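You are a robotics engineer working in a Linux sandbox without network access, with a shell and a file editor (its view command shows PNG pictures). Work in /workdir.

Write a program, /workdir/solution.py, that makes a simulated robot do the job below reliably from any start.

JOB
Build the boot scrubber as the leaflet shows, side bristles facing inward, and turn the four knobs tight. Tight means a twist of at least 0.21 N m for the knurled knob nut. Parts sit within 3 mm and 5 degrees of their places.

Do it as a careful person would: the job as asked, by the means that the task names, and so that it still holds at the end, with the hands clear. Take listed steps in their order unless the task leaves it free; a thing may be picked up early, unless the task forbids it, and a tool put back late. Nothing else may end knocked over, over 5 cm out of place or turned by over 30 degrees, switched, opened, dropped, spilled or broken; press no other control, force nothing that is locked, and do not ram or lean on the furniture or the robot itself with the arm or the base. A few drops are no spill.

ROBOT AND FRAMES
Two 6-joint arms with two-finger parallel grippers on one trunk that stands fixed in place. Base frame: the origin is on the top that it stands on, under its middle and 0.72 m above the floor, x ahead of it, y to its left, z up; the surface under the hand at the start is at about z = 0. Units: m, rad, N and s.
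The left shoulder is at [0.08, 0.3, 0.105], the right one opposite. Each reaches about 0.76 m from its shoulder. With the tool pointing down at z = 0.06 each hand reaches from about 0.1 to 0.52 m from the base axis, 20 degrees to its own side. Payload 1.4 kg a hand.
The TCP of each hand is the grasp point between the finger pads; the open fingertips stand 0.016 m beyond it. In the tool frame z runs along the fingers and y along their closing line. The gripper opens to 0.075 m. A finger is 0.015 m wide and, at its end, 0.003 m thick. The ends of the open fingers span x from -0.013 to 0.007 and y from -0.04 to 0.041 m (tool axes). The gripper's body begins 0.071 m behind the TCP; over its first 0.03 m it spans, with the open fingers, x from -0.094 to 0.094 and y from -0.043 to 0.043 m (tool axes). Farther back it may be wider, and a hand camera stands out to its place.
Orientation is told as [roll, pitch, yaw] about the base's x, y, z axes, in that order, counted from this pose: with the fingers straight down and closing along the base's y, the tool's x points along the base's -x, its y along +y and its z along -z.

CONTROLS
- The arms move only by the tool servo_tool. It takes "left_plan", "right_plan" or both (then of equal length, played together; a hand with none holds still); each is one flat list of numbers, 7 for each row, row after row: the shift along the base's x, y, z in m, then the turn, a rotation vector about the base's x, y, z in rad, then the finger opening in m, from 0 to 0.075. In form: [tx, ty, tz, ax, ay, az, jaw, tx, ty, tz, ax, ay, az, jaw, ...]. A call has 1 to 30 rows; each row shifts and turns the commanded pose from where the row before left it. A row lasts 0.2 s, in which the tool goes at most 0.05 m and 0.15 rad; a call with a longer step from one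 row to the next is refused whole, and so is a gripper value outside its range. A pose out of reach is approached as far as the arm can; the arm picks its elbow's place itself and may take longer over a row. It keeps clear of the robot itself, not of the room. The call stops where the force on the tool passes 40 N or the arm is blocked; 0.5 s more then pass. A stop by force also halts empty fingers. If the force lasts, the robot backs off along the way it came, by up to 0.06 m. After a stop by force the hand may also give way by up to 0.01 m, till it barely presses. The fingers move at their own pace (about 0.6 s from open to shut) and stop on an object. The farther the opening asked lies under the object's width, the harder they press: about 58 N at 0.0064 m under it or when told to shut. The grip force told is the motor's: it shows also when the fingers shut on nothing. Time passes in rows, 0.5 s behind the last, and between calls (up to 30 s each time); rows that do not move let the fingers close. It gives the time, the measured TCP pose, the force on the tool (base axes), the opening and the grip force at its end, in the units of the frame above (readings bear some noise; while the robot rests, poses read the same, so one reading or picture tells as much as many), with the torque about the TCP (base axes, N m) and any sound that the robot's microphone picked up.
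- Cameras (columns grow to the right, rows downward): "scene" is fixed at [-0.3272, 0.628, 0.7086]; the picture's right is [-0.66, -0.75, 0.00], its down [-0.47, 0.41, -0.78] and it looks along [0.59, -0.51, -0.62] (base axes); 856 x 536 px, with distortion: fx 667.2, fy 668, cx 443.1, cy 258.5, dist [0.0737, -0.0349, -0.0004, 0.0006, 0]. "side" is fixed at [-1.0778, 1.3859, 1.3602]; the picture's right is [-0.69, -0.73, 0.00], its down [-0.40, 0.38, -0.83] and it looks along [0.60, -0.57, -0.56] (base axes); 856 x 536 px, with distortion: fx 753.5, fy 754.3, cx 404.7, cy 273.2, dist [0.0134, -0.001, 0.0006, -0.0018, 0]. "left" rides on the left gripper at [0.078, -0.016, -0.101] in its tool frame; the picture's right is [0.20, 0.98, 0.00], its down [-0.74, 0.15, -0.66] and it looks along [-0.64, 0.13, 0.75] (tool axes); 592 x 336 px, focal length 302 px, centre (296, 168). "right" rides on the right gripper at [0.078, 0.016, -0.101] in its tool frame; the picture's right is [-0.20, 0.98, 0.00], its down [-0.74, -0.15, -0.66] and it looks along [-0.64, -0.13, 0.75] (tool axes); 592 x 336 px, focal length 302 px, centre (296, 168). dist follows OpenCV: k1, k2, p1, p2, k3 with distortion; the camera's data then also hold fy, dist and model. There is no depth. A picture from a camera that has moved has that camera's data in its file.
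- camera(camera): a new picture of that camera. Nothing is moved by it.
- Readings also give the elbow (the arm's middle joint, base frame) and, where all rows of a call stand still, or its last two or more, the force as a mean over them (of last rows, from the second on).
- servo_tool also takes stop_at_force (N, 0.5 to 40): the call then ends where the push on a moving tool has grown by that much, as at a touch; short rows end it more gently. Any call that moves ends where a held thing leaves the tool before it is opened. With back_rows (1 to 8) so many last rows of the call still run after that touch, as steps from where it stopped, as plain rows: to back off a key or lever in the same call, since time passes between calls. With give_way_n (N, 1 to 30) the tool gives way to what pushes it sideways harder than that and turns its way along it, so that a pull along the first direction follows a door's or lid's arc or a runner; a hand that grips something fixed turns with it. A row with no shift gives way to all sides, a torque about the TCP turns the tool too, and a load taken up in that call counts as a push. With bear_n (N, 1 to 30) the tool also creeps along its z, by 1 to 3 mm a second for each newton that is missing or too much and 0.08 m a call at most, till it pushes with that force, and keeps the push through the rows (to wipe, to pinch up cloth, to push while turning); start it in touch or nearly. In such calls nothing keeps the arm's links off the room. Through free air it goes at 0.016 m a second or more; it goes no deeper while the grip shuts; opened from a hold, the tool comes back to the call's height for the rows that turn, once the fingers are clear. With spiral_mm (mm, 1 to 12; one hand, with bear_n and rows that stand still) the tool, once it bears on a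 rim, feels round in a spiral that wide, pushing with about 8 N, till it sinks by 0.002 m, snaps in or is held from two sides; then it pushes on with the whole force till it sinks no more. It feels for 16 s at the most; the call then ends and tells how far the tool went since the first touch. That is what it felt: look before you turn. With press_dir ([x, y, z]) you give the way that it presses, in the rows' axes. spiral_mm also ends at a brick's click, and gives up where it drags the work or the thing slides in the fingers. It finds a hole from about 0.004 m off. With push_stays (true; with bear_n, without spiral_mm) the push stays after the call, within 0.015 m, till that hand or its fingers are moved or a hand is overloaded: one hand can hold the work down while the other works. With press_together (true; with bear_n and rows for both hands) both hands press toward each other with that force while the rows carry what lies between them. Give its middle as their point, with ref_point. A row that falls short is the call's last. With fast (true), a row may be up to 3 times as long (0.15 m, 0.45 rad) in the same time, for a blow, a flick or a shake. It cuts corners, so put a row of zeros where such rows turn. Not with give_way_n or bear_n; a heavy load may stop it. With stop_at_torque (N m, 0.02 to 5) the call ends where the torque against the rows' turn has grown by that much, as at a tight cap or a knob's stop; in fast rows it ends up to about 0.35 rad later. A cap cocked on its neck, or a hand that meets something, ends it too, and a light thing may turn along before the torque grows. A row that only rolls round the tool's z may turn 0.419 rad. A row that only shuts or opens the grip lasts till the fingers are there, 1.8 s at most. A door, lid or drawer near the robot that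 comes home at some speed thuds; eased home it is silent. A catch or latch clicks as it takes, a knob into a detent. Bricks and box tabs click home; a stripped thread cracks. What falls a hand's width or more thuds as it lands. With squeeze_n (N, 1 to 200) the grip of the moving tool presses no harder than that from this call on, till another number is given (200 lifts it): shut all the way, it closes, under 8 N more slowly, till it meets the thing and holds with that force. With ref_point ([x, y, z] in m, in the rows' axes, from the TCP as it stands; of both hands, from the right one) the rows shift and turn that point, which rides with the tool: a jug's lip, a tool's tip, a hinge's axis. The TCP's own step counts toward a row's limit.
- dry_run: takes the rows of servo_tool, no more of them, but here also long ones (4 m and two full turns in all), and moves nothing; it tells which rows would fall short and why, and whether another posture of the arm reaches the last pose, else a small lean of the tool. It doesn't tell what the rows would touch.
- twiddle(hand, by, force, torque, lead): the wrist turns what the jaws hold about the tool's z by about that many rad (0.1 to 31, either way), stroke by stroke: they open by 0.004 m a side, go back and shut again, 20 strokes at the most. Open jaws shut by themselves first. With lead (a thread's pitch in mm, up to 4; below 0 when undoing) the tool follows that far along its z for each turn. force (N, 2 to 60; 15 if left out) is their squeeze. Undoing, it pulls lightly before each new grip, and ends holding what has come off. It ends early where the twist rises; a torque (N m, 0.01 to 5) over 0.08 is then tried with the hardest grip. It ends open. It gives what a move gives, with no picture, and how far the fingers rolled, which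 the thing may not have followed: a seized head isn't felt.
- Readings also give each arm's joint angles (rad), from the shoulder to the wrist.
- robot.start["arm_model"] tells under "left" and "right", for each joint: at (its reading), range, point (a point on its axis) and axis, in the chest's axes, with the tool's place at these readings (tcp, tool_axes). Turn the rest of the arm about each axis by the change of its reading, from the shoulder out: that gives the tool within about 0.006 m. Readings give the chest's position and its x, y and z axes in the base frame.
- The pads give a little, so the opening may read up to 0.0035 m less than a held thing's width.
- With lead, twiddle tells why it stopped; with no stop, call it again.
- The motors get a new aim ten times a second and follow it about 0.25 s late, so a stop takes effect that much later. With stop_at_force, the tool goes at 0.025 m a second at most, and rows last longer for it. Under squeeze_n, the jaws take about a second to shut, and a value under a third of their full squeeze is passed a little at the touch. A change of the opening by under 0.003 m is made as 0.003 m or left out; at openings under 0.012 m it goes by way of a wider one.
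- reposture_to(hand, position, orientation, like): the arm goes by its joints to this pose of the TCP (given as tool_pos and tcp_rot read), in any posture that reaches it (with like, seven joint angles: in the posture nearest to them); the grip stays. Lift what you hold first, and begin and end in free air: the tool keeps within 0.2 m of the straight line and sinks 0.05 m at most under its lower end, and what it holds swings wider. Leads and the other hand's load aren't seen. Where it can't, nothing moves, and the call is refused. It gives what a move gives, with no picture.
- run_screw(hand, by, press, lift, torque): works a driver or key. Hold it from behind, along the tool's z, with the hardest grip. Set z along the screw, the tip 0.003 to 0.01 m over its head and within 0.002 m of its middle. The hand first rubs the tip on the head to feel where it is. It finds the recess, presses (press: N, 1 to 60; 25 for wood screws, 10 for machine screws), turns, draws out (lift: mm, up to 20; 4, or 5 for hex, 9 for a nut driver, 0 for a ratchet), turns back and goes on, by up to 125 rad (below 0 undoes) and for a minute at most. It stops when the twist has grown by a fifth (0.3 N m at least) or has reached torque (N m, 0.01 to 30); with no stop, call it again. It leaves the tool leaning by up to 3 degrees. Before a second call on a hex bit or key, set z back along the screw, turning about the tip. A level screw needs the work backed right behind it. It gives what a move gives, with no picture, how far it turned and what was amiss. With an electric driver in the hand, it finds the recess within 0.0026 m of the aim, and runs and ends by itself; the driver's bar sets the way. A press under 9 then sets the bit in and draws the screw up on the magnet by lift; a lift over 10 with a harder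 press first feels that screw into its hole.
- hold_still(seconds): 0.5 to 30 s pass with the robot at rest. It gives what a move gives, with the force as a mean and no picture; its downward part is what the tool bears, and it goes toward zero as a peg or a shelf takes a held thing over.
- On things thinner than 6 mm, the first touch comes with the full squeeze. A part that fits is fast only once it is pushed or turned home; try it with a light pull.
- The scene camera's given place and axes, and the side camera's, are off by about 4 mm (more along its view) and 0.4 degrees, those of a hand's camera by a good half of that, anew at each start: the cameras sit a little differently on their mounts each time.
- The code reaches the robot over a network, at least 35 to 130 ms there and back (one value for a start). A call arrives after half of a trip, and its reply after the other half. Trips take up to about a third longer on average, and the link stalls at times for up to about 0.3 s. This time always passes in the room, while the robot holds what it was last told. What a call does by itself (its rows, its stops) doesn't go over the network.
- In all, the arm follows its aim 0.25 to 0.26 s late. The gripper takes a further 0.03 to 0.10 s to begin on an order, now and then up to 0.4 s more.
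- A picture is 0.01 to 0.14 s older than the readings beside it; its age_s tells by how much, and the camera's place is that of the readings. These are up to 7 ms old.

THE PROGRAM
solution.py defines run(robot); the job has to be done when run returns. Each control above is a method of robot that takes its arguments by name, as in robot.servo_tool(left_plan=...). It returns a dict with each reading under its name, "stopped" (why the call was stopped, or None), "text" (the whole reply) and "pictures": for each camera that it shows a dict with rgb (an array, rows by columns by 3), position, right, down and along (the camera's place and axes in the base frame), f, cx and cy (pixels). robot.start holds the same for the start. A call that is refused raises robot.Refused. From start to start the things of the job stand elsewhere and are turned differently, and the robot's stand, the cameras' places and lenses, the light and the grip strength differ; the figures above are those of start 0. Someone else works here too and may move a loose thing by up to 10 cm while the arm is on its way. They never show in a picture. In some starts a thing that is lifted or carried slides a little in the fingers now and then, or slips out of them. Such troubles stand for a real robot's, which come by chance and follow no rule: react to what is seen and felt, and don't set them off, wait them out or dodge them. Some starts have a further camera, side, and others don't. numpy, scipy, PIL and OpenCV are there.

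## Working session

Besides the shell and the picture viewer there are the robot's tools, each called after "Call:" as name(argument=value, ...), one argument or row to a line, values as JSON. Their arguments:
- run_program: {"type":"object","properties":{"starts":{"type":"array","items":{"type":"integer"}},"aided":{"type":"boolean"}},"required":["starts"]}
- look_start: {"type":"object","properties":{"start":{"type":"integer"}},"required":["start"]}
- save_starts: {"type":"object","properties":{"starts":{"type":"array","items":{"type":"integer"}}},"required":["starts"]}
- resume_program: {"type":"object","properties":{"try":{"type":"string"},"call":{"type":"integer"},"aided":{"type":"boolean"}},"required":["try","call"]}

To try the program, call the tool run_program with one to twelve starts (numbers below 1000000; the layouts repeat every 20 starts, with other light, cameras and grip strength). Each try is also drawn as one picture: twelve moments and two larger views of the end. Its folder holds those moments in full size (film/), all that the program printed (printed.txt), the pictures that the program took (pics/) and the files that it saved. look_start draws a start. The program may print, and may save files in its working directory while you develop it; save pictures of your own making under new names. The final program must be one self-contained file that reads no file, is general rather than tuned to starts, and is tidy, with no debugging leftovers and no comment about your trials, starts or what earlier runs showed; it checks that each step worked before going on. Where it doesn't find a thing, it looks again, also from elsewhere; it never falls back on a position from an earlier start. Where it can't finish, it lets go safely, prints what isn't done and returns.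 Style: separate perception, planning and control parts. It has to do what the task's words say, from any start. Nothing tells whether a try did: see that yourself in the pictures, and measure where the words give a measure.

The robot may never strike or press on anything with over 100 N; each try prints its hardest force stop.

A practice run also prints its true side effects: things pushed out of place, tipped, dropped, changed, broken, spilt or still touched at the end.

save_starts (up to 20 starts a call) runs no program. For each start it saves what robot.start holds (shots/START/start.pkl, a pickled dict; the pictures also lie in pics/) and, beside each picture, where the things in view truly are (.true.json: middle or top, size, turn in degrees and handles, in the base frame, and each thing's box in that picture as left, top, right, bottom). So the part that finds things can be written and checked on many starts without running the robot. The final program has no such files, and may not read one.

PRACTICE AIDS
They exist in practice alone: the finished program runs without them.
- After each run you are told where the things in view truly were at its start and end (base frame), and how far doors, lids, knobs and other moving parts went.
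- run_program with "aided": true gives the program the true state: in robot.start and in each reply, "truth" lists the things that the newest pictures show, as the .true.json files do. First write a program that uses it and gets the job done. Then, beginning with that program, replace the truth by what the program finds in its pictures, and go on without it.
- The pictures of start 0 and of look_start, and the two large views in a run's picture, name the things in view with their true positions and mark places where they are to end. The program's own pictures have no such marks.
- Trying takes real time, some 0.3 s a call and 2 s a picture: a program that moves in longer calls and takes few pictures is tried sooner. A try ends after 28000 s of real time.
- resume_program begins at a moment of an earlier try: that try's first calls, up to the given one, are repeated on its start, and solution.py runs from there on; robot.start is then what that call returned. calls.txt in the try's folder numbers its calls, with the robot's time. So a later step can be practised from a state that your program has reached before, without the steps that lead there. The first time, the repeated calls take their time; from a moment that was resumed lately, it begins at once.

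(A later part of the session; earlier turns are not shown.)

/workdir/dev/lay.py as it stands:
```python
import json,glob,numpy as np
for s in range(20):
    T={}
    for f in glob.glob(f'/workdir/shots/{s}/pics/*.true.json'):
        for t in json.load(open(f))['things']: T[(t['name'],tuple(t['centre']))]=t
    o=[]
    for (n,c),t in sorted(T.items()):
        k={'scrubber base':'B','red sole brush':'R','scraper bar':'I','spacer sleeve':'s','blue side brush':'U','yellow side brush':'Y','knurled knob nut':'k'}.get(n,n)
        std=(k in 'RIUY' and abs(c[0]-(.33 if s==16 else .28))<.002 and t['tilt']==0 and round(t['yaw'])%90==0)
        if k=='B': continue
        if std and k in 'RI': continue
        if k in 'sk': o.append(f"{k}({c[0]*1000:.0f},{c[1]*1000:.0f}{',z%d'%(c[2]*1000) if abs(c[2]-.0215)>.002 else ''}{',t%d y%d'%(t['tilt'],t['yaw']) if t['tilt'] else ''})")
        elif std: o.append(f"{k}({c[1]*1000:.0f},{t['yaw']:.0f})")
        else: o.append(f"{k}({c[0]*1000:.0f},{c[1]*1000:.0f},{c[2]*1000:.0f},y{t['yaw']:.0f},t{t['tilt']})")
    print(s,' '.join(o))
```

```bash
cd /workdir; cat src/e_kin.py src/f_plan.py src/h_arm.py
```

```text
# =============================================================================
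# Kinematics, and their calibration against the scrubber's base
# =============================================================================

JOINTS = [0, 1, 3, 4, 5, 6]
TOOL_DOWN = np.diag([-1.0, 1.0, -1.0])


class Chain:
    """An arm as its readings tell it: a turntable, three pitch joints, a side swing and a roll."""

    def __init__(self, model, chest):
        self.rest = np.array(model["at"])[JOINTS]
        self.limits = np.array(model["range"])[JOINTS]
        self.points = np.array(model["point"])[JOINTS] + chest
        self.axes = unit(np.array(model["axis"])[JOINTS])
        self.tool = frame(model["tcp"] + chest, Rotation.from_matrix(np.transpose(model["tool_axes"])).as_matrix())
        self.foot = self.points[0]
        self.flat = np.r_[0, self.rest[1:4], np.pi / 2, 0]
        self.flat_tool, points, self.flat_axes = self.forward(self.flat)
        wrist = points[5] + self.flat_axes[5] * ((points[4] - points[5]) @ self.flat_axes[5])
        self.wrist = carry(inverse(self.flat_tool), wrist)
        self.links = np.diff([p[0] + 1j * p[2] for p in (self.foot, *points[1:4], wrist)])

    def forward(self, joints):
        """The tool's pose, and a point on each joint's axis with that axis."""
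        motion, points, axes = np.eye(4), [], []
        for point, axis, angle in zip(self.points, self.axes, joints - self.rest):
            points.append(carry(motion, point))
            axes.append(motion[:3, :3] @ axis)
            motion = motion @ turn_about(point, axis * angle)
        return motion @ self.tool, np.array(points), np.array(axes)

    def solve(self, poses):
        """Joint angles for tool poses (..., 4, 4), and how far the elbow is from being stretched."""
        side, along = poses[..., :3, 1], poses[..., :3, 2]
        wrist = poses[..., :3, 3] + poses[..., :3, :3] @ self.wrist - self.foot
        bearing = np.arctan2(wrist[..., 1], wrist[..., 0])
        outward = np.stack([np.cos(bearing), np.sin(bearing), 0 * bearing], -1)
        across = np.cross(UP, outward)
        pointing = (along * outward).sum(-1) + 1j * along[..., 2]
        pitch = -np.angle(pointing / (self.flat_tool[0, 2] + 1j * self.flat_tool[2, 2]))
        base, upper, fore, last = self.links
        reach = np.hypot(wrist[..., 0], wrist[..., 1]) + 1j * wrist[..., 2] - base - last * np.exp(-1j * pitch)
        cosine = (abs(reach) ** 2 + abs(upper) ** 2 - abs(fore) ** 2) / (2 * abs(reach) * abs(upper))
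        elbow = abs(upper) * np.exp(1j * (np.angle(reach) + np.arccos(np.clip(cosine, -1, 1))))
        first, second = -np.angle(elbow / upper), -np.angle((reach - elbow) / fore)
        swing = np.arcsin(np.clip((along * across).sum(-1), -1, 1))
        roll = np.arctan2((np.cross(across, side) * along).sum(-1), (across * side).sum(-1))
        signs = np.sign([self.flat_axes[0, 2], 1, 1, 1, self.flat_axes[4, 0], -self.flat_axes[5, 2]])
        joints = self.flat + signs * np.stack([bearing, first, second - first, pitch - second, swing, roll], -1)
        return joints, (0.98 - np.abs(cosine)) * 5


class Calibration:
    """Tells true poses from read ones, and learns to from views of the scrubber's base.

    The unknowns are the joints' zero errors (6), the sag of the pitch joints (3),
    the seat of the arm's foot (6) and the seat of the camera (6).
    """

    MEAN = np.r_[np.zeros(6), np.array([0.06, 0.11, 0.1]) * DEG, np.zeros(12)]
    DEVIATION = np.sqrt(np.r_[np.square(np.array([1.5, 0.8, 1, 2.5, 2.5, 2.5, 0.04, 0.06, 0.15]) * DEG),
                              np.diag(spread((20, 20, 6), (0.5, 0.9, 0.1))), np.diag(spread((1.5, 1.5, 2.5), 0.25))])
    WEIGHTS = ((2, 10.0), (3, 8.0), (4, 5.0))      # N, at these joints
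    HAND_WEIGHT = 9.0
    USUAL_TORQUES = np.array([6, 5, 0.5])
    PLAY = np.array([0.11, 0.04, 0.04, 0.05, 0.07, 0.08]) * DEG     # of the joints
    JITTER = spread(0.15, 0.03)                                     # of the camera's readings

    def __init__(self, chain):
        self.chain = chain
        self.values, self.covariance = self.MEAN.copy(), np.diag(self.DEVIATION ** 2)
        self.sightings = []     # (joints, camera as read, base in the camera's frame, its covariance)

    @property
    def seat(self):
        return frame(self.chain.foot) @ from_twist(self.values[9:15]) @ frame(-self.chain.foot)

    def torques(self, joints):
        """The torques of gravity on the pitch joints."""
        tool, points, axes = self.chain.forward(joints)
        weights = [(points[j], j, weight) for j, weight in self.WEIGHTS]
        weights.append((tool[:3, 3] - 0.11 * tool[:3, 2], 5, self.HAND_WEIGHT))
        moments = [sum(weight * (place - points[j]) for place, at, weight in weights if at > j) for j in (1, 2, 3)]
        return (np.cross(moments, -UP) * axes[1:4]).sum(1)

    def errors(self, torques):
        return self.values[:6] + np.r_[0, self.values[6:9] * torques, 0, 0]

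    def correction(self, joints):
        """The motion that takes the read pose of anything on the hand to its true pose."""
        true = self.chain.forward(joints + self.errors(self.torques(joints)))[0]
        return self.seat @ true @ inverse(self.chain.forward(joints)[0])

    def solve(self, poses):
        """Rough joint readings that put the tool at true poses, and their room to the limits."""
        joints, stretch = self.chain.solve(inverse(self.seat) @ poses)
        joints = joints - self.errors(self.USUAL_TORQUES)
        limits = self.chain.limits
        return joints, np.minimum(np.minimum(joints - limits[:, 0], limits[:, 1] - joints).min(-1), stretch)

    def tool(self, joints):
        """The tool's rough true pose at these readings: the inverse of `solve`."""
        return self.seat @ self.chain.forward(joints + self.errors(self.USUAL_TORQUES))[0]

    def reading(self, pose):
        """What the tool's pose reads when it truly is at `pose`."""
        joints = self.chain.solve(inverse(self.seat) @ pose)[0]
        return self.chain.forward(joints - self.errors(self.torques(joints - self.values[:6])))[0]

    def camera(self, joints, read):
        return self.correction(joints) @ read @ from_twist(self.values[15:])

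    def sensitivity(self, joints, camera, target):
        """How a thing at `target` seems to move, in its own frame, with the unknowns and by chance."""
        torques = self.torques(joints)
        _, points, axes = self.chain.forward(joints + self.errors(torques))
        screws = adjoint(self.seat) @ np.c_[np.cross(points, axes), axes].T
        slopes = adjoint(inverse(target)) @ np.c_[screws, screws[:, 1:4] * torques,
                                                  adjoint(frame(self.chain.foot)), adjoint(camera)]
        play, lever = slopes[:, :6] * self.PLAY, slopes[:, 15:]
        return slopes, play @ play.T + lever @ self.JITTER @ lever.T

    def doubt(self, joints, camera, target):
        """Covariance of where a thing at `target` seems to be from this camera, in the thing's frame."""
        slopes, chance = self.sensitivity(joints, camera, target)
        return slopes @ self.covariance @ slopes.T + chance

    def learn(self, base):
        """Fits the unknowns to the sightings of the base, which stands at `base`."""
        for _ in range(3):
            information = np.diag(self.DEVIATION ** -2.0)
            pull = information @ (self.MEAN - self.values)
            for joints, read, seen, covariance in self.sightings:
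                camera = self.camera(joints, read)
                miss = to_twist(inverse(base) @ camera @ seen)
                slopes, chance = self.sensitivity(joints, camera, base)
                weight = np.linalg.inv(covariance + chance)
                if len(self.sightings) >= 6:
                    weight /= max(1.0, miss @ weight @ miss / 15)
                information += slopes.T @ weight @ slopes
                pull -= slopes.T @ weight @ miss
            self.covariance = np.linalg.inv(information)
            self.values = self.values + self.covariance @ pull


# =============================================================================
# Planning: free room, routes and places to look from
# =============================================================================

class Terrain:
    """The heights of bodies over the bench. What is free stays free when it rises."""

    CELL = 2 * MM
    LOW, HIGH = np.array([-0.25, -0.75]), np.array([0.7, 0.75])
    MARGINS = np.array([0, 2, 4, 6, 10, 14, 20, 30]) * MM

    def __init__(self, bodies):
        self.size = np.round((self.HIGH - self.LOW) / self.CELL).astype(int)
        heights = np.full(self.size, -1, np.float32)
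        for shape, pose in bodies:
            for solid in shape.bodies:
                cells = np.clip((carry(pose, solid.corners)[:, :2] - self.LOW) / self.CELL, 0, self.size - 1).astype(int)
                window = tuple(slice(low, high + 1) for low, high in zip(cells.min(0), cells.max(0)))
                x, y = (low + (index[..., None] + 0.5) * self.CELL for low, index in zip(self.LOW, np.ogrid[window]))
                a, b, c, d = (solid.planes @ inverse(pose)).T
                c = np.where(np.abs(c) < 1e-6, 1e-6, c)
                levels = -(a * x + b * y + d) / c
                top, bottom = levels[..., c > 0].min(-1), levels[..., c < 0].max(-1)
                heights[window] = np.maximum(heights[window], np.where(top > bottom, top, -1))
        kernels = itertools.cycle([cv2.getStructuringElement(kind, (3, 3)) for kind in (cv2.MORPH_RECT, cv2.MORPH_CROSS)])
        self.maps = [heights]
        for width in np.diff(self.MARGINS):
            for _ in range(round(width / self.CELL)):
                heights = cv2.dilate(heights, next(kernels))
            self.maps.append(heights)
        self.maps = np.reshape(self.maps, (len(self.maps), -1))

    def room(self, poses, points):
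        """For each pose: the least room, up to the widest margin, that the points it carries have."""
        rooms = np.full(len(poses), self.MARGINS[-1])
        for first in range(0, len(poses), 200):
            x, y, z = carry_all(poses[first:first + 200], points).transpose(1, 0, 2)
            rows, columns = (np.clip(((place - np.float32(low)) / self.CELL).astype(np.int32), 0, size - 1)
                             for place, low, size in zip((x, y), self.LOW, self.size))
            cells = rows * self.size[1] + columns
            near = np.nonzero(z - self.maps[-1][cells] < self.MARGINS[-1])
            spare = np.minimum(z[near] - self.maps[:, cells[near]], self.MARGINS[:, None]).max(0)
            np.minimum.at(rooms, first + near[0], spare)
        return rooms


def lowest(poses, points):
    return carry_all(poses, points)[:, 2].min(1)


class Reach:
    """Where one arm can put its hand, and how it gets there."""

    PACE = np.array([0.12, 0.12, 0.12, 0.14, 0.14, 0.14])     # rad of each joint in a row
    CRUISING_HEIGHT = 0.045

    def __init__(self, calibration, mount):
        self.calibration, self.mount = calibration, mount
        back = np.vstack([PALM.skin, WRIST.skin])
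        back = back[(back[:, 2] > -0.14) | (np.arange(len(back)) % 4 == 0)]
        self.body = np.vstack([back, carry(mount, CAMERA.skin)])
        self.corners = np.vstack([PALM.corners, WRIST.corners, carry(mount, CAMERA.corners)])
        self.high = calibration.solve(shift(0.25, 0, 0.2) @ frame(calibration.chain.foot) @ turn(Y_AXIS, -25 * DEG)
                                      @ frame(axes=TOOL_DOWN))[0]
        self.random = np.random.default_rng(0)
        self.lookouts = self.scatter(50000)

    def hand(self, opening):
        """Points all over the hand, in the tool's frame."""
        return np.vstack([self.body, *[carry(pose, shape.skin) for shape, pose in fingers(np.eye(4), opening)]])

    def scatter(self, count):
        """Those of so many random poses, well above the bench, that the tool reaches with ease."""
        bearing, radius, height, yaw, lean, towards = self.random.uniform(
            (-1.4, 0.12, 0.09, -np.pi, 0, -np.pi), (1.4, 0.52, 0.3, np.pi, 1.0, np.pi), (count, 6)).T
        poses = np.tile(np.eye(4), (count, 1, 1))
        leaning = Rotation.from_rotvec(lean[:, None] * np.c_[np.cos(towards), np.sin(towards), 0 * lean])
        poses[:, :3, :3] = (leaning * Rotation.from_rotvec(yaw[:, None] * UP)).as_matrix() @ TOOL_DOWN
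        poses[:, :2, 3] = self.calibration.chain.foot[:2] + radius[:, None] * np.c_[np.cos(bearing), np.sin(bearing)]
        poses[:, 2, 3] = height
        return poses[(self.calibration.solve(poses)[1] > 0.25) & (lowest(poses, self.corners) > 0.1)]

    def effort(self, start, ends):
        """About how many rows it takes from one set of joint angles to others."""
        return np.abs((ends - start) / self.PACE).max(-1)

    def route(self, start, goal, points, terrain, margin=0.02):
        """Tool poses that lead from joint angles to a pose, keeping the points on the hand clear; None if none do."""
        end = self.calibration.solve(goal)[0]

        def raised(joints, share):
            return joints + share * (self.high - joints) * [0, 1, 1, 1, 1, 0]

        def rooms(path):
            poses = np.array([self.calibration.tool(joints) for joints in path])
            return poses, np.minimum(terrain.room(poses, points), lowest(poses, points) - self.CRUISING_HEIGHT)

        def length(stops):
            return sum(self.effort(a, b) + 0.01 * np.abs(b - a).sum() for a, b in zip(stops, stops[1:]))

        shares = (0, 0.25, 0.5, 1)
        options = [[start, raised(start, a), raised(end, b), end] for a in shares for b in shares]
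        for first, second in self.calibration.solve(self.random.choice(self.lookouts, (60, 2)))[0]:
            options += [[start, first, end], [start, raised(start, 0.5), second, raised(end, 0.5), end]]
        at_ends = rooms([start, end])[1] - 0.003
        best, least_want = None, margin - 0.006
        for stops in sorted(options[:16], key=length) + sorted(options[16:], key=length):
            path = np.vstack([np.linspace(a, b, int(1.5 * self.effort(a, b)) + 2)[1:] for a, b in zip(stops, stops[1:])])
            poses, room = rooms(path)
            away = np.array([self.effort(start, path), self.effort(end, path)])
            needed = np.minimum(margin, (at_ends[:, None] + 0.002 * away).min(0))
            want = (needed - room).max()
            if want < least_want and (room >= np.minimum(needed, 0.004)).all():
                best, least_want = [*poses[:-1], goal], want
            if least_want <= 0:
                break
        return best

    def sights(self, points, view):
        """How well each lookout shows each point, judged by a view of this hand with its fingers open."""
        cameras = np.linalg.inv(self.lookouts @ self.mount)
        x, y, depth = carry_all(cameras, points).transpose(1, 0, 2)
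        pixels = view.centre + view.focal * np.stack([x, y], -1) / np.maximum(depth, 1e-3)[..., None]
        clear = cv2.erode(view.clear * 1, np.ones((21, 21)), borderValue=0)
        distance = np.sqrt(x ** 2 + y ** 2 + depth ** 2)
        steepness = ((self.lookouts @ self.mount)[:, 2, 3, None] - points[:, 2]) / distance
        return sample(clear, np.clip(pixels, -9, 999)) * np.clip(steepness * 2.5 - 1.1, 0, 1) * np.clip(1.9 - distance / 0.28, 0, 1)

    def best_lookouts(self, merits, terrain, margin, count=1):
        """The indices of the best lookouts that have room."""
        order = np.argsort(-merits)[:300]
        return order[terrain.room(self.lookouts[order], self.hand(OPEN)) >= margin][:count]


# =============================================================================
# Control of one arm
# =============================================================================

class Link:
    """The robot with its newest readings."""

    def __init__(self, robot):
        self.robot, self.readings = robot, robot.start

    def call(self, name, **arguments):
        self.readings = getattr(self.robot, name)(**arguments)
        return self.readings

    def picture(self, camera):
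        return self.robot.camera(camera=camera)["pictures"][camera]


class Arm:
    """Moves one tool through true poses and takes its camera's pictures."""

    ROWS_A_CALL = 30

    def __init__(self, link, side):
        self.link, self.side = link, side
        start = link.robot.start
        self.calibration = Calibration(Chain(start["arm_model"][side], np.array(start["chest position"])))
        self.mount = inverse(self.read_pose) @ camera_pose(start["pictures"][side])
        self.reach = Reach(self.calibration, self.mount)
        self.jaw = OPEN
        self.aim = self.read_pose       # where the tool would come to rest, as read, with nothing in its way

    def reading(self, name):
        return np.array(self.link.readings[f"{self.side}_{name}"])

    @property
    def joints(self):
        return self.reading("joint angles")[JOINTS]

    @property
    def read_pose(self):
        return frame(self.reading("tool_pos"), Rotation.from_euler("xyz", self.reading("tcp_rot")).as_matrix() @ TOOL_DOWN)

    @property
    def pose(self):
        return self.calibration.correction(self.joints) @ self.read_pose

    @property
    def opening(self):
        return float(self.reading("opening"))

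    def play(self, rows, **options):
        """Sends rows of (shift, turn, jaw), and tells why they were stopped, if they were."""
        for first in range(0, len(rows), self.ROWS_A_CALL):
            plan = [float(value) for row in rows[first:first + self.ROWS_A_CALL] for value in row]
            reply = self.link.call("servo_tool", **{f"{self.side}_plan": plan}, **options)
            if reply["stopped"] or "out of reach" in reply["text"]:
                return reply["stopped"] or "out of reach"
        return None

    def rows(self, poses, step=0.04, swing=0.13):
        """Rows that go through true poses, easing in and out."""
        path = [self.aim] + [self.calibration.reading(pose) for pose in poses]
        lengths = [np.max(np.divide(gap(a, b), (step, swing))) + 1e-6 for a, b in zip(path, path[1:])]
        marks = np.r_[0, np.cumsum(lengths)]
        for count in itertools.count(1):
            paces = np.minimum(np.minimum(np.arange(count) + 1, count - np.arange(count)) * 0.4, 1)
            if paces.sum() >= marks[-1]:
                break
        places = np.interp(np.cumsum(paces) / paces.sum() * marks[-1], marks, np.arange(len(marks)))
        stops = path[:1] + [blend(path[int(p)], path[min(int(p) + 1, len(poses))], p % 1) for p in places]
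        return [[*(b[:3, 3] - a[:3, 3]), *rotation_vector(b[:3, :3] @ a[:3, :3].T), self.jaw] for a, b in zip(stops, stops[1:])]

    def move(self, *poses, step=0.04, swing=0.13, rest=0, touching=False, **options):
        """Goes through true poses. With `touching`, something may hold the tool off the last one."""
        stop = self.play(self.rows(poses, step, swing) + [[0] * 6 + [self.jaw]] * rest, **options)
        self.aim = blend(self.calibration.reading(poses[-1]), self.read_pose, 1 if stop else 0 if touching else 0.7)
        return stop

    def grip(self, jaw, **options):
        self.jaw = float(np.clip(jaw, 0, OPEN))
        return self.play([[0] * 6 + [self.jaw]], **options)

    def look(self):
        picture = self.link.picture(self.side)
        tool = self.pose
        return View(picture, self.calibration.camera(self.joints, camera_pose(picture)),
                    [*fingers(tool, self.opening), (PALM, tool)])
```

```bash
cd /workdir; cat dev/harness.py dev/x4.py; cat dev/x_common.py
```

```text
# ---- development harness (not part of the final program) ----
import pickle, time, traceback, os
np.set_printoptions(linewidth=200, suppress=True, precision=3)
SC = np.array([MM] * 3 + [DEG] * 3)
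_LOG = []
def note(*a):
    with open('notes.txt', 'a') as f: print(f'[{REC.n:4d} {REC.clock:6.1f}]', *a, file=f)
def strip(r):
    r = dict(r)
    if 'pictures' in r: r['pictures'] = {c: {k: v for k, v in P.items() if k != 'rgb'} for c, P in r['pictures'].items()}
    return r
class Recorder:
    def __init__(s, robot):
        global REC
        REC = s; s.robot = robot; s.start = robot.start; s.Refused = robot.Refused; s.n = 0; s.clock = 0
        s.f = open('rec.pkl', 'wb'); pickle.dump(('start', {}, strip(robot.start)), s.f); s.f.flush()
    def __getattr__(s, name):
        def call(**kw):
            s.n += 1
            try: r = getattr(s.robot, name)(**kw)
            except s.Refused as e:
                pickle.dump((name, kw, dict(refused=str(e))), s.f); s.f.flush(); note('REFUSED', e); raise
            s.clock = r.get('clock', s.clock)
            pickle.dump((name, kw, strip(r)), s.f); s.f.flush()
            return r
        return call
def travel(a, goal, bodies, margin=0.02):
    t = time.process_time()
    path = a.reach.route(a.joints, goal, a.reach.hand(a.jaw), Terrain(bodies), margin)
    assert path is not None
    stop = a.move(*path)
    note('travel', a.side, goal[:3, 3] / MM, len(path), stop, round(time.process_time() - t, 2))
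def run(robot):
    link = Link(Recorder(robot)); arms = [Arm(link, h) for h in ('left', 'right')]
    note('cpu', time.process_time(), len(arms[0].reach.lookouts))
    P = robot.start['pictures']['scene']; v = View(P, camera_pose(P))
    base = Chart([v], np.array([[0, -.35], [.62, .45]])).peaks(BASE, np.eye(4), np.arange(-90, 90, 3) * DEG, GREEN, 1)[0][1]
    note('base', base[:3, 3] / MM, heading(base) / DEG)
    def fixtures(): return [(BASE, base), (LEAFLET, base), (MAST, np.eye(4)), (WALLS, np.eye(4))] + [(ARM_FOOT, shift(*a.calibration.chain.foot[:2])) for a in arms]
    for a in arms: a.sample = a.look()
    def park(a): travel(a, turn_about(a.calibration.chain.foot, UP * np.sign(a.calibration.chain.foot[1]) * 0.7) @ a.calibration.tool(a.reach.high), fixtures())
    for a in arms: a.move(shift(z=0.05) @ turn_about(a.pose[:3, 3], -Y_AXIS * .3) @ a.pose)
    park(arms[1])
    for a in arms:
        cal, reach = a.calibration, a.reach
        share = reach.sights(carry(base, BASE.points[::12]), a.sample).mean(1); joints = cal.solve(reach.lookouts)[0]
        for k in range(8):
            terrain = Terrain(fixtures())
            cand = reach.best_lookouts(np.minimum(share, .45) + 0.2 * reach.random.random(len(share)), terrain, 0.03, 60)
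            cand = [i for i in cand if k > 1 or reach.lookouts[i][2, 3] > 0.19]
            def gain(i):
                s, ch = cal.sensitivity(joints[i], reach.lookouts[i] @ a.mount, base); n = ch + spread(.3, .08)
                return np.linalg.slogdet(s @ cal.covariance @ s.T + n)[1] - np.linalg.slogdet(n)[1] - 0.06 * reach.effort(a.joints, joints[i])
            i = max(cand, key=gain); travel(a, reach.lookouts[i], fixtures(), 0.028)
            v = a.look(); D = cal.doubt(a.joints, v.pose, base)
            T = snap(v, BASE, base, 66 if k == 0 else 45) if k < 4 else base
            f = fit_shape(BASE, T, D + spread(2, .5), [v], widths=(6, 4, 3, 2, 1.3, 1, 1), expected=base)
            note('sight', a.side, k, round(share[i], 2), round(f.support, 2), round(f.amount), to_twist(inverse(base) @ f.pose) / SC, np.sqrt(np.diag(D)) / SC)
            if f.support > 0.5:
                cal.sightings.append((a.joints, inverse(cal.correction(a.joints)) @ v.pose @ inverse(from_twist(cal.values[15:])), inverse(v.pose) @ f.pose, np.linalg.inv(f.information + np.eye(6)))); cal.learn(base)
        park(a)
    feet = [carry(a.calibration.seat, a.calibration.chain.foot) for a in arms]; d = feet[0] - feet[1]
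    stand = level(*np.mean(feet, 0)[:2], 0, np.arctan2(-d[0], d[1])) @ shift(-arms[0].calibration.chain.foot[0])
    base = inverse(stand) @ base
    note('recentred', base[:3, 3] / MM, heading(base) / DEG, 'feet', np.linalg.norm(d) / MM)
    for a in arms: a.calibration.learn(base); note(a.calibration.values / np.r_[[DEG] * 9, SC, SC])
    out = dict(base=base, views=[], cal={a.side: (a.calibration.values, a.calibration.covariance, a.calibration.sightings) for a in arms})
    for a in arms:
        cal, reach = a.calibration, a.reach; s = np.sign(cal.chain.foot[1]); terrain = Terrain(fixtures())
        g = np.stack(np.meshgrid(np.arange(0.1, 0.57, 0.025), s * np.arange(0.07, 0.6, 0.025), [0.02]), -1).reshape(-1, 3)
        g = g[terrain.room(np.array([frame(p) for p in g - [0, 0, .015]]), np.zeros((1, 3))) > 0]
        S = reach.sights(g, a.sample); need = np.ones(len(g)); joints = cal.solve(reach.lookouts)[0]
        for k in range(7):
            i = reach.best_lookouts(S @ need * (1 - 0.008 * reach.effort(a.joints, joints)), terrain, 0.03)[0]
            travel(a, reach.lookouts[i], fixtures()); v = a.look(); need = need * (1 - 0.6 * S[i]); note('need', need.mean(), np.percentile(need, [50, 90, 99]))
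            out['views'].append((a.side, REC.n, v.pose, a.pose, a.opening, a.joints))
        park(a)
    pickle.dump(out, open('survey.pkl', 'wb')); note('cpu', time.process_time())
def tool_at(p, yaw=0, tilt=0):
    return frame(p, rotation(UP * yaw * DEG) @ rotation(-Y_AXIS * tilt * DEG) @ TOOL_DOWN)
def setup(robot, s=0):
    link = Link(Recorder(robot)); cal = pickle.load(open('/workdir/dev/cal.pkl', 'rb'))
    arms = [Arm(link, h) for h in ('left', 'right')]
    for a in arms: a.calibration.values = cal[s, a.side]
    return link, arms
def goq(a, T, **kw):
    q, room = a.calibration.solve(T); assert room > 0, (T, room)
    q0 = a.joints
    return a.move(*[a.calibration.tool(q0 + (q - q0) * t) for t in np.linspace(0, 1, 9)[1:-1]], T, **kw)
def err(a, T):
    P = a.pose
    return np.r_[P[:3, 3] - T[:3, 3], rotation_vector(P[:3, :3] @ T[:3, :3].T)] / SC
def settle(a, T, n=4):
    for i in range(n):
        a.move(T); e = err(a, T)
        if np.abs(e[:3]).max() < .5 and np.abs(e[3:]).max() < .3: break
    note('settled', i + 1, e)
def state(a, tag=''):
    r = a.link.readings
    note(tag, 'pos', a.pose[:3, 3] / MM, 'open', a.opening, 'grip', a.reading('finger_force'), 'F', a.reading('wrist_force'), 'M', a.reading('wrist_torque'), r['stopped'], r['text'].split('clock')[0][:400])
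B0 = shift(0.325, 0.058, 0)
def locate(a, shape, P, prior=spread((3, 3, 1.5), (0.5, 0.5, 2))):
    v = a.look(); f = fit_shape(shape, P, prior, [v], widths=(5, 3, 2, 1.3, 1))
    note('locate', round(f.support, 2), round(f.amount), to_twist(inverse(P) @ f.pose) / SC); return f.pose
def inhand(a, shape, held, bodies=(), base=True):
    """held: thing in the tool frame. Returns (held, true pose of the thing by the base in this picture)"""
    v = a.look(); T = a.pose; A = adjoint(inverse(held))
    f = fit_shape(shape, T @ held, A @ spread((2, 1, 2), (0.4, 3, 0.4)) @ A.T, [v], [(BASE, B0)] if base else [], widths=(4, 3, 2, 1.3, 1, 1))
    note('inhand', round(f.support, 2), round(f.amount), to_twist(inverse(held) @ inverse(T) @ f.pose) / SC)
    P = f.pose
    if base:
        v.riders.append((shape, f.pose))
        b = fit_shape(BASE, B0, a.calibration.sensitivity(a.joints, v.pose, B0)[1] + spread(.7, .1), [v], bodies, widths=(3, 2, 1.3, 1, 1))
        P = B0 @ inverse(b.pose) @ f.pose
        note('   base', round(b.support, 2), round(b.amount), 'shift at thing', (P - f.pose)[:3, 3] / MM)
    return inverse(T) @ f.pose, P
def upright(P, target):
    """pose of a round thing at target, upright, with the least turn from P"""
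    z = P[:3, 2]; return frame(target, rotation(np.cross(z, UP)) @ P[:3, :3])
def align(a, shape, held, target, n=4, tol=.4):
    for i in range(n):
        held, P = inhand(a, shape, held); e = (P[:3, 3] - target) / MM; note('align', e, P[:2, 2] / DEG)
        goal = upright(P, target) @ inverse(P) @ a.pose
        if np.hypot(*e[:2]) < tol or i == n - 1: break
        a.move(goal)
    return held, goal
def knobfit(a, P, prior=spread((2, 2, 2), (1, 1, 20)), tag=''):
    v = a.look()
    f = max((fit_shape(KNOB, P @ turn(UP, k * DEG), prior, [v], widths=(5, 3, 2, 1.3, 1)) for k in (0, 20, -20)), key=lambda f: f.amount)
    note('knob', tag, round(f.support, 2), round(f.amount), f.pose[:3, 3] / MM, 'yaw', round(heading(f.pose) / DEG % 60, 1), 'tilt', f.pose[:2, 2] / DEG); return f.pose
def truth(link):
    return [(t['centre'], t['yaw'], t['tilt']) for t in link.readings.get('truth', []) if 'knob' in t['name']]
def jt(a):
    tool, pts, axes = a.calibration.chain.forward(a.joints)
    F, M = a.reading('wrist_force'), a.reading('wrist_torque')
    return ((M + np.cross(tool[:3, 3] - pts, F)) * axes).sum(1)
def swing(a, T, centre, angle, dz=0, **kw):
    poses = [shift(z=dz * t) @ turn_about(centre, UP * angle * t) @ T for t in np.linspace(0, 1, int(abs(angle) / .15) + 2)[1:]]
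    a.move(*poses, **kw); return poses[-1]
```

```bash
cd /workdir; cat dev/x3.py; cat dev/rec.py dev/core.py dev/vw.py dev/sv.py dev/t8.py dev/t10.py; python dev/lay.py | head -80
```

```text
def run(robot):
    link, (L, R) = setup(robot)
    a = R
    goq(L, tool_at([0.3, 0.36, 0.2], 0, 25))
    for y, stud, tilt, yaw0, span in ((-0.132, np.array([0.24, -0.042, 0.1284]), 0, 150, 190), (-0.202, np.array([0.41, -0.042, 0.1284]), 35, 90, 108)):
        a.grip(0.055); goq(a, tool_at([0.36, -0.22, 0.2], 0, 25))
        P = shift(0.445, y, 0.009); G = tool_at([0, 0, 0.02], 24, tilt) @ shift(z=-0.007)
        goq(a, shift(z=0.05) @ P @ G); P = knobfit(a, P); C = frame(P[:3, 3])
        a.move(C @ G, step=0.015); settle(a, C @ G, 2); P = knobfit(a, P); held = inverse(a.pose) @ P
        a.grip(0, squeeze_n=25); state(a, 'shut')
        a.move(shift(z=0.06) @ a.pose, step=0.02); P = knobfit(a, a.pose @ held); held = inverse(a.pose) @ P
        T = frame(stud + [0, 0, 0.004]) @ turn(UP, (yaw0 - 24) * DEG + heading(P)) @ inverse(held)
        note(a.calibration.solve(T), a.calibration.solve(turn_about(stud, -UP * span * DEG) @ T))
        goq(a, turn_about(stud, -UP * span * DEG / 2) @ shift(0.0, -0.05, 0.0) @ T); goq(a, T)
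        held, T = align(a, KNOB, held, stud + [0, 0, 0.003], tol=.6)
        centre = (T @ held)[:3, 3]; T0 = T
        def rep(tag):
            K = a.pose @ held; note(tag, 'knob', (K[:3, 3] - centre) / MM - [0, 0, -3], 'tilt', K[:2, 2] / DEG, 'jt', jt(a), 'F', a.reading('wrist_force'), 'M', a.reading('wrist_torque'), a.opening, link.readings['stopped'] or '', [l for l in link.readings['text'].split('\n') if not l.startswith(('left', 'right', 'clock', 'chest', 'head pan'))] or '')
        T = shift(z=-0.010) @ T
        a.move(T, step=0.004, touching=True); rep('press'); inhand(a, KNOB, held); note(truth(link))
        for k in range(4):
            T = swing(a, T, centre, -span * DEG / 4, touching=True); rep('turn')
        inhand(a, KNOB, held)
        a.move(shift(z=0.013) @ T, step=0.004, touching=True); rep('pull')
        T = shift(z=0.004) @ T; a.move(T, step=0.004, touching=True); rep('back')
        for k in range(4):
            a.grip(0.044); rep('open')
            T = swing(a, T, centre, span * DEG); rep('return')
            K = knobfit(a, frame(centre - [0, 0, 0.006]))
            if np.linalg.norm(K[:2, 3] - centre[:2]) > 0.005: break
            a.grip(0, squeeze_n=15); rep('shut')
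            if a.opening < 0.02: break
            T = swing(a, T, centre, -span * DEG, dz=-0.0005, touching=True); rep('stroke'); note(truth(link))
        a.grip(0.044)
        if tilt == 0:
            T = swing(a, T, centre, span * DEG / 2)
            for k in range(4):
                link.call('twiddle', hand='right', by=25, force=15, lead=1.25); rep('twiddle'); K = knobfit(a, shift(*centre[:2], a.pose[2, 3] - 0.027)); note(truth(link))
            a.aim = a.read_pose; a.grip(0.055); a.move(shift(0, -0.03, 0) @ a.pose @ turn(Y_AXIS, 0)); a.move(tool_at([0.24, -0.1, 0.18], 50, 20))
    a.grip(0.055); a.move(a.pose @ shift(z=-0.03))
from core import *
import glob,os
def rundir(r): return r if os.path.isdir(r) else glob.glob(f'/workdir/runs/{r}*')[0]
def calls(run):
    run=rundir(run); out=[]
    with open(run+'/rec.pkl','rb') as f:
        while True:
            try: out.append(pickle.load(f))
            except EOFError: break
    files=sorted(glob.glob(run+'/pics/*.png'),key=lambda x:int(os.path.basename(x).split('_')[0])); files=[x for x in files if not os.path.basename(x).startswith('000')]; k=0
    for i,(n,kw,r) in enumerate(out):
        for c,P in r.get('pictures',{}).items():
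            if i==0: P['file']=f'{run}/pics/000_{c}.png'
            elif k<len(files): P['file']=files[k]; k+=1
    return out
def pic(P): return dict(P,rgb=cv2.imread(P['file'])[:,:,::-1])
def pics(run): return [(i,pic(P)) for i,(n,kw,r) in enumerate(calls(run)) if i for P in r.get('pictures',{}).values()]
if __name__=='__main__':
    P=pics(sys.argv[1]); a=sys.argv[2:]
    if len(a)==1 and '-' in a[0]: lo,hi=map(int,a[0].split('-')); P=[p for p in P if lo<=p[0]<=hi]
    elif a: P=[p for p in P if str(p[0]) in a]
    print([i for i,_ in P]); sheet([bgr(p,i) for i,p in P],3 if len(P)<=9 else 4,'/workdir/v/a.png',1 if len(P)<=9 else .7)
def show(run,lo,hi):
    C=calls(run)
    for i in range(lo,min(hi+1,len(C))):
        n,kw,r=C[i]
        if n=='camera' or 'refused' in r: print(i,n,kw if n=='camera' else r); continue
        h='left' if 'left_plan' in kw or kw.get('hand')=='left' else 'right'
        pl=np.array(kw.get(h+'_plan',[0]*7)).reshape(-1,7)
        extra=[l for l in r['text'].split('\n') if not l.startswith(('left','right','clock','chest','head pan'))]
        print(i,h[0],len(pl),np.round(pl[:,:3].sum(0)/MM,1),np.round(pl[:,3:6].sum(0)/DEG,1),round(pl[-1,6],4),{k:v for k,v in kw.items() if 'plan' not in k} or '','->',np.array(r[h+'_tool_pos'])/MM,np.round(np.array(r[h+'_tcp_rot'])/DEG,1),r[h+'_wrist_force'],r[h+'_wrist_torque'],r[h+'_opening'],r['clock'],extra or '')
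import glob,sys
sys.path.insert(0,'/workdir/dev')
for f in sorted(glob.glob('/workdir/src/[a-y]_*.py')): exec(compile(open(f).read(),f,'exec'))
from vw import sheet,bgr,load
import pickle,time
np.set_printoptions(linewidth=200,suppress=True,precision=3)
def camT(P): return frame(P['position'],Rotation.from_matrix(np.array([P['right'],P['down'],P['along']]).T).as_matrix())
def toolT(r,h): return frame(r[h+'_tool_pos'],Rotation.from_euler('xyz',r[h+'_tcp_rot']).as_matrix()@TOOL_DOWN)
def overlay(view,items,S=2,bodies=(),gamma=1,crop=None,txt=None):
    im=np.clip(255*(view.image[:,:,::-1]/255)**gamma,0,255).astype(np.uint8); im=cv2.resize(im,None,fx=S,fy=S,interpolation=cv2.INTER_CUBIC)
    for k,(shape,pose) in enumerate(items):
        ln=outline(view,shape,pose,list(bodies)+[b for j,b in enumerate(items) if j!=k])
        if not len(ln.points): continue
        off,cl=find_edges(view,ln,1)
        for p,o,c in zip(ln.pixels,off,cl): cv2.circle(im,tuple(np.round(((p+.5)*S-.5)*16).astype(int)),14,(0,255,0) if (abs(o)<1 and c>.3) else (255,0,255),-1,cv2.LINE_AA,4)
    if crop is not None: im=im[int(crop[1]*S):int(crop[3]*S),int(crop[0]*S):int(crop[2]*S)].copy()
    if txt is not None: cv2.putText(im,str(txt),(3,im.shape[0]-6),0,0.6,(0,255,255),2)
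    return im
def wire(im,view,shape,pose,S=1,col=(0,255,255)):
    for so in shape.solids:
        X=carry(pose,so.points); X=X[(X-view.eye)@view.pose[:3,2]>0.01]
        for p in view.project(X):
            if abs(p).max()<3000: cv2.circle(im,tuple(np.round(((p+.5)*S-.5)*16).astype(int)),12,col,-1,cv2.LINE_AA,4)
    return im
def hand_shape(opening):
    so=[]
    for s in(-1,1):
        i=s*opening/MM/2
        so+=[Solid(rectangle(-72,7,*sorted((i,i+s*25)),-70),rectangle(-7,7,*sorted((i,i+s*3)),16)),Solid(rectangle(-94,7,*sorted((i,i+s*25)),-72),rectangle(-70,6,*sorted((i,i+s*22)),-52))]
    return Shape(*so,block(-94,9,-42,42,-98,-69))
import cv2, numpy as np, pickle, sys
def sheet(ims,cols,out,scale=1.0):
    ims=[cv2.resize(i,None,fx=scale,fy=scale,interpolation=cv2.INTER_CUBIC if scale>1 else cv2.INTER_AREA) for i in ims]
    H=max(i.shape[0] for i in ims);W=max(i.shape[1] for i in ims)
    rows=(len(ims)+cols-1)//cols
    S=np.zeros((rows*H,cols*W,3),np.uint8)
    for k,i in enumerate(ims): S[k//cols*H:k//cols*H+i.shape[0],k%cols*W:k%cols*W+i.shape[1]]=i
    cv2.imwrite(out,S)
def bgr(P,txt=None):
    i=np.ascontiguousarray(P['rgb'][:,:,::-1])
    if txt is not None: cv2.putText(i,str(txt),(3,i.shape[0]-6),0,0.6,(0,255,255),2)
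    return i
def load(run): return pickle.load(open(f'/workdir/runs/{run}/log.pkl','rb'))
def proj(P,X):
    R=np.array([P['right'],P['down'],P['along']]); c=(np.atleast_2d(X)-P['position'])@R.T
    return np.c_[P['cx']+P['f']*c[:,0]/c[:,2],P['cy']+P['f']*c[:,1]/c[:,2]]
def box_edges(c,s):
    c=np.array(c);s=np.array(s)/2;E=[]
    for a in range(3):
        for u in(-1,1):
            for v in(-1,1):
                p=np.zeros(3);p[(a+1)%3]=u;p[(a+2)%3]=v;q=p.copy();p[a]=-1;q[a]=1
                E.append((c+p*s,c+q*s))
    return E
def draw(im,P,E,col=(0,0,255),sc=1):
    for a,b in E:
        X=a+np.linspace(0,1,12)[:,None]*(b-a)
        X=X[(X-P['position'])@P['along']>0.02]
        if len(X)<2: continue
        u=(proj(P,X)+0.5)*sc-0.5
        cv2.polylines(im,[np.round(u*16).astype(np.int32)],False,col,1,cv2.LINE_AA,4)
def rect(P,x0,x1,y0,y1,z,res=0.0004):
    xs=np.arange(x1,x0,-res);ys=np.arange(y1,y0,-res)
    X,Y=np.meshgrid(xs,ys,indexing='ij')
    u=proj(P,np.c_[X.ravel(),Y.ravel(),np.full(X.size,z)]).astype(np.float32).reshape(*X.shape,2)
    return cv2.remap(bgr(P),u[...,0],u[...,1],cv2.INTER_CUBIC)
from rec import *
from t8 import arms_for
import json
SC=np.array([MM]*3+[DEG]*3)
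STARTS=(0,1,4,5,7,8,9,12,15,16,17,19)
def survey(s):
    run=f'/workdir/runs/011_start{s}'; D=pickle.load(open(run+'/survey.pkl','rb')); B=shift(.375 if s==16 else .325,.058); C=calls(run); out={}
    for a in arms_for(s):
        c=a.calibration; c.sightings=D['cal'][a.side][2]; c.learn(B); c.learn(B); out[a.side]=[]
        for side,n,*_ in D['views']:
            if side!=a.side: continue
            a.link.readings=C[n-1][2]; P=pic(C[n][2]['pictures'][side]); a.link.picture=lambda _:P
            out[side].append(a.look())
    return B,out
def truths(s):
    T={}
    for f in glob.glob(f'/workdir/shots/{s%20}/pics/*.true.json'):
        for t in json.load(open(f))['things']: T[(t['name'],tuple(t['centre']))]=t
    return list(T.values())
if __name__=='__main__':
    ims=[]
    for s in (0,8,15,17):
        B,V=survey(s)
        for side in V:
            ch=Chart(V[side],np.array([[0.02,0.06],[.62,.66]]) if side=='left' else np.array([[0.02,-.6],[.62,0]]))
            e,c=ch.layer(7); rgb=cv2.cvtColor(c,cv2.COLOR_HSV2BGR).clip(0,255).astype(np.uint8)
            ed=cv2.cvtColor(np.dstack([np.angle(e)%(2*np.pi)/DEG,np.ones(e.shape),np.abs(e)*255]).astype(np.float32),cv2.COLOR_HSV2BGR).clip(0,255).astype(np.uint8)
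            ims+=[rgb[::-1,::-1],ed[::-1,::-1]]
    sheet(ims,4,'/workdir/v/a.png',1.4)
from core import *
class R: pass
def arms_for(s):
    r=R(); r.start=pickle.load(open(f'/workdir/shots/{s}/start.pkl','rb')); link=Link(r); return [Arm(link,h) for h in ('left','right')]
if __name__=='__main__':
    arms=arms_for(0); base=shift(.325,.058)
    fx=[(BASE, base), (LEAFLET, base), (MAST, np.eye(4)), (WALLS, np.eye(4))] + [(ARM_FOOT, shift(*a.calibration.chain.foot[:2])) for a in arms]
    t=time.process_time(); T=Terrain(fx); print(time.process_time()-t)
    for a in arms:
        re=a.reach; H=re.hand(OPEN); print(len(H),re.high/DEG,a.calibration.tool(re.high)[:3,3])
        print([round(T.room(a.calibration.tool(re.high+[b*DEG,0,0,0,0,r*DEG])[None],H)[0]*1000) for b in range(-90,91,15) for r in (-100,0,100)])
        L=re.lookouts[T.room(re.lookouts,H)>=.03]; print(len(L))
        for m in (.02,.028):
            t=time.process_time(); n=0; ex=[]
            for k in range(60):
                p,q=L[np.random.randint(len(L),size=2)]; qa=a.calibration.solve(p)[0]; r=re.route(qa,q,H,T,m); n+=r is None
                if r: ex.append(len(r)/(1.5*re.effort(qa,a.calibration.solve(q)[0])+3))
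            print(m,n,time.process_time()-t,np.percentile(ex,[50,90,100]))
from sv import *
names={SOLE:'red',BAR:'scraper',SPACER:'spacer',BLUE_SIDE:'blue',YELLOW_SIDE:'yellow',NUT:'knurled'}
for s in [int(x) for x in sys.argv[1:]] or STARTS:
    B,V=survey(s); TR=truths(s); t0=time.process_time(); print('---',s)
    fx=[(BASE,B),(LEAFLET,B),(MAST,np.eye(4)),(WALLS,np.eye(4)),(ARM_FOOT,shift(.06,.3)),(ARM_FOOT,shift(.06,-.3))]
    for side,kinds in (('left',((SOLE,3),(BAR,2),(SPACER,4))),('right',((BLUE_SIDE,2),(YELLOW_SIDE,2),(NUT,4)))):
        ch=Chart(V[side],np.array([[0.02,0.06],[.62,.66]]) if side=='left' else np.array([[0.02,-.6],[.62,0]]))
        for k,n in kinds:
            F=spot(k,ch,fx,n); o=[]
            for i,f in enumerate(F[:n+1]):
                c=carry(f.pose,k.shape.middle); d=min(np.linalg.norm(c-t['centre']) for t in TR if t['name'].startswith(names[k]))
                tilt=np.arccos(np.clip(f.pose[2,2],-1,1))/DEG
                o.append(('|| ' if i==n else '')+f"{f.score:.2f}/{f.support:.2f}/{f.amount:.0f} "+(f"e{d/MM:.0f}" if d<.012 else f"({c[0]/MM:.0f},{c[1]/MM:.0f},{c[2]/MM:.0f})")+(f" t{tilt:.0f}" if tilt>3 else ''))
            fx+=[(k.shape,f.pose) for f in F[:n]]
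            k in (BAR,SPACER,NUT) and print(" ",names[k][:3]," , ".join(o))
    print('  cpu',round(time.process_time()-t0,1))
0 U(-204,90) U(-124,-90) k(445,-202) k(445,-132) s(416,376) s(457,503) s(507,333,z9,t90 y-98) s(509,372,z9,t90 y93) Y(-364,90) Y(-284,-90)
1 U(-204,90) U(-124,-90) k(435,-150) k(445,-202) s(417,325) s(426,470) s(462,460) s(475,304) Y(-284,-90) Y(317,-447,21,y-124,t5)
2 U(-204,90) U(-124,-90) k(423,-119) k(445,-202) I(239,494,23,y171,t0) s(417,389) s(445,243) s(445,482) s(477,430) Y(-364,90) Y(-284,-90)
3 U(-204,90) U(-124,-90) k(445,-202) k(452,-104) s(411,313) s(416,253) s(462,486) s(485,338) Y(-364,90) Y(-284,-90)
4 U(-204,90) U(-124,-90) k(430,-152) k(445,-202) I(189,526,22,y162,t10) s(338,512) s(437,471) s(487,302) s(511,477,z9,t90 y-88) Y(212,-472,16,y-85,t0) Y(-284,-90)
5 U(258,-199,25,y-95,t0) U(-124,-90) k(440,-191) k(445,-132) s(419,266) s(445,303) s(450,405) s(470,484) Y(-284,-90) Y(370,-432,23,y-3,t4)
6 U(-204,90) U(-124,-90) k(437,-106) k(445,-202) I(264,420,23,y3,t0) I(415,482,23,y5,t0) s(224,490) s(458,244) s(471,426) s(479,323) Y(247,-431,19,y-96,t12) Y(-284,-90)
7 U(263,-208,25,y90,t0) U(263,-128,25,y-90,t0) k(428,-206) k(428,-136) R(263,229,29,y-90,t0) R(263,297,29,y-90,t0) R(263,365,29,y-90,t0) I(263,430,23,y0,t0) I(263,486,23,y0,t0) s(393,362) s(426,535,z9,t90 y-2) s(456,301) s(456,383) Y(262,-368,25,y90,t0) Y(262,-288,25,y-90,t0)
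8 U(-204,90) U(-124,-90) k(445,-202) k(445,-132) I(181,505,23,y167,t0) s(479,445) s(483,316) s(489,395) s(517,513,z9,t90 y103) Y(261,-433,23,y-29,t4) Y(-284,-90)
9 U(-204,90) U(-124,-90) k(445,-202) k(445,-132) R(235,367,29,y85,t0) I(261,524,22,y-27,t8) s(380,371) s(430,253) s(484,410) s(487,467) Y(-284,-90) Y(289,-443,22,y-155,t4)
10 U(-204,90) U(-124,-90) k(442,-117) k(445,-202) I(262,431,23,y-175,t0) s(418,326) s(449,219) s(464,492) s(482,314) Y(-364,90) Y(-284,-90)
11 U(-204,90) U(-124,-90) k(445,-202) k(445,-132) s(440,466) s(441,324) s(478,504) s(486,395) Y(258,-398,25,y110,t0) Y(-284,-90)
12 U(276,-205,25,y90,t0) U(277,-125,25,y-90,t0) k(441,-204) k(450,-158) I(246,525,21,y176,t24) s(433,468) s(459,244) s(483,312) s(483,416) Y(235,-421,23,y-55,t12) Y(276,-285,25,y-90,t0)
13 U(-204,90) U(-124,-90) k(421,-141) k(445,-202) I(193,511,23,y6,t0) s(381,476) s(420,254) s(423,350) s(511,381,z9,t90 y90) Y(255,-398,25,y61,t0) Y(-284,-90)
14 U(261,-207,25,y90,t0) U(262,-127,25,y-90,t0) k(432,-121) k(435,-190) R(265,230,29,y-90,t0) R(265,298,29,y-90,t0) R(266,366,29,y-90,t0) I(266,431,23,y0,t0) I(267,487,23,y0,t0) s(421,285) s(430,239) s(431,410) s(473,470) Y(260,-367,25,y90,t0) Y(260,-287,25,y-90,t0)
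15 U(272,-129,25,y-89,t0) U(273,-209,25,y91,t0) k(434,-109) k(438,-205) R(267,364,29,y-89,t0) R(268,228,29,y-89,t0) R(268,296,29,y-89,t0) I(217,548,7,y2,t113) I(266,429,23,y1,t0) s(413,333) s(425,260) s(435,510) s(505,462,z9,t90 y-90) Y(216,-454,19,y-77,t8) Y(274,-289,25,y-89,t0)
16 U(-204,90) U(-124,-90) k(487,-106) k(494,-180) s(469,323) s(495,243) s(526,465) s(533,315) Y(-364,90) Y(-284,-90)
17 U(-204,90) U(-124,-90) k(438,-139) k(445,-202) R(374,370,29,y90,t0) I(203,416,23,y-180,t0) I(271,517,23,y-146,t0) s(422,477) s(441,241) s(471,471) s(504,321,z9,t90 y88) Y(-284,-90) Y(366,-438,19,y-103,t9)
18 U(-204,90) U(-124,-90) k(420,-200) k(428,-139) s(449,484) s(467,338) s(489,380) s(505,490,z9,t90 y-88) Y(-284,-90) Y(332,-432,20,y-102,t10)
19 U(-204,90) U(-124,-90) k(445,-202) k(445,-132) I(321,502,23,y16,t0) s(425,271) s(464,316) s(468,515) s(473,413) Y(-284,-90) Y(440,-435,16,y85,t0)
```

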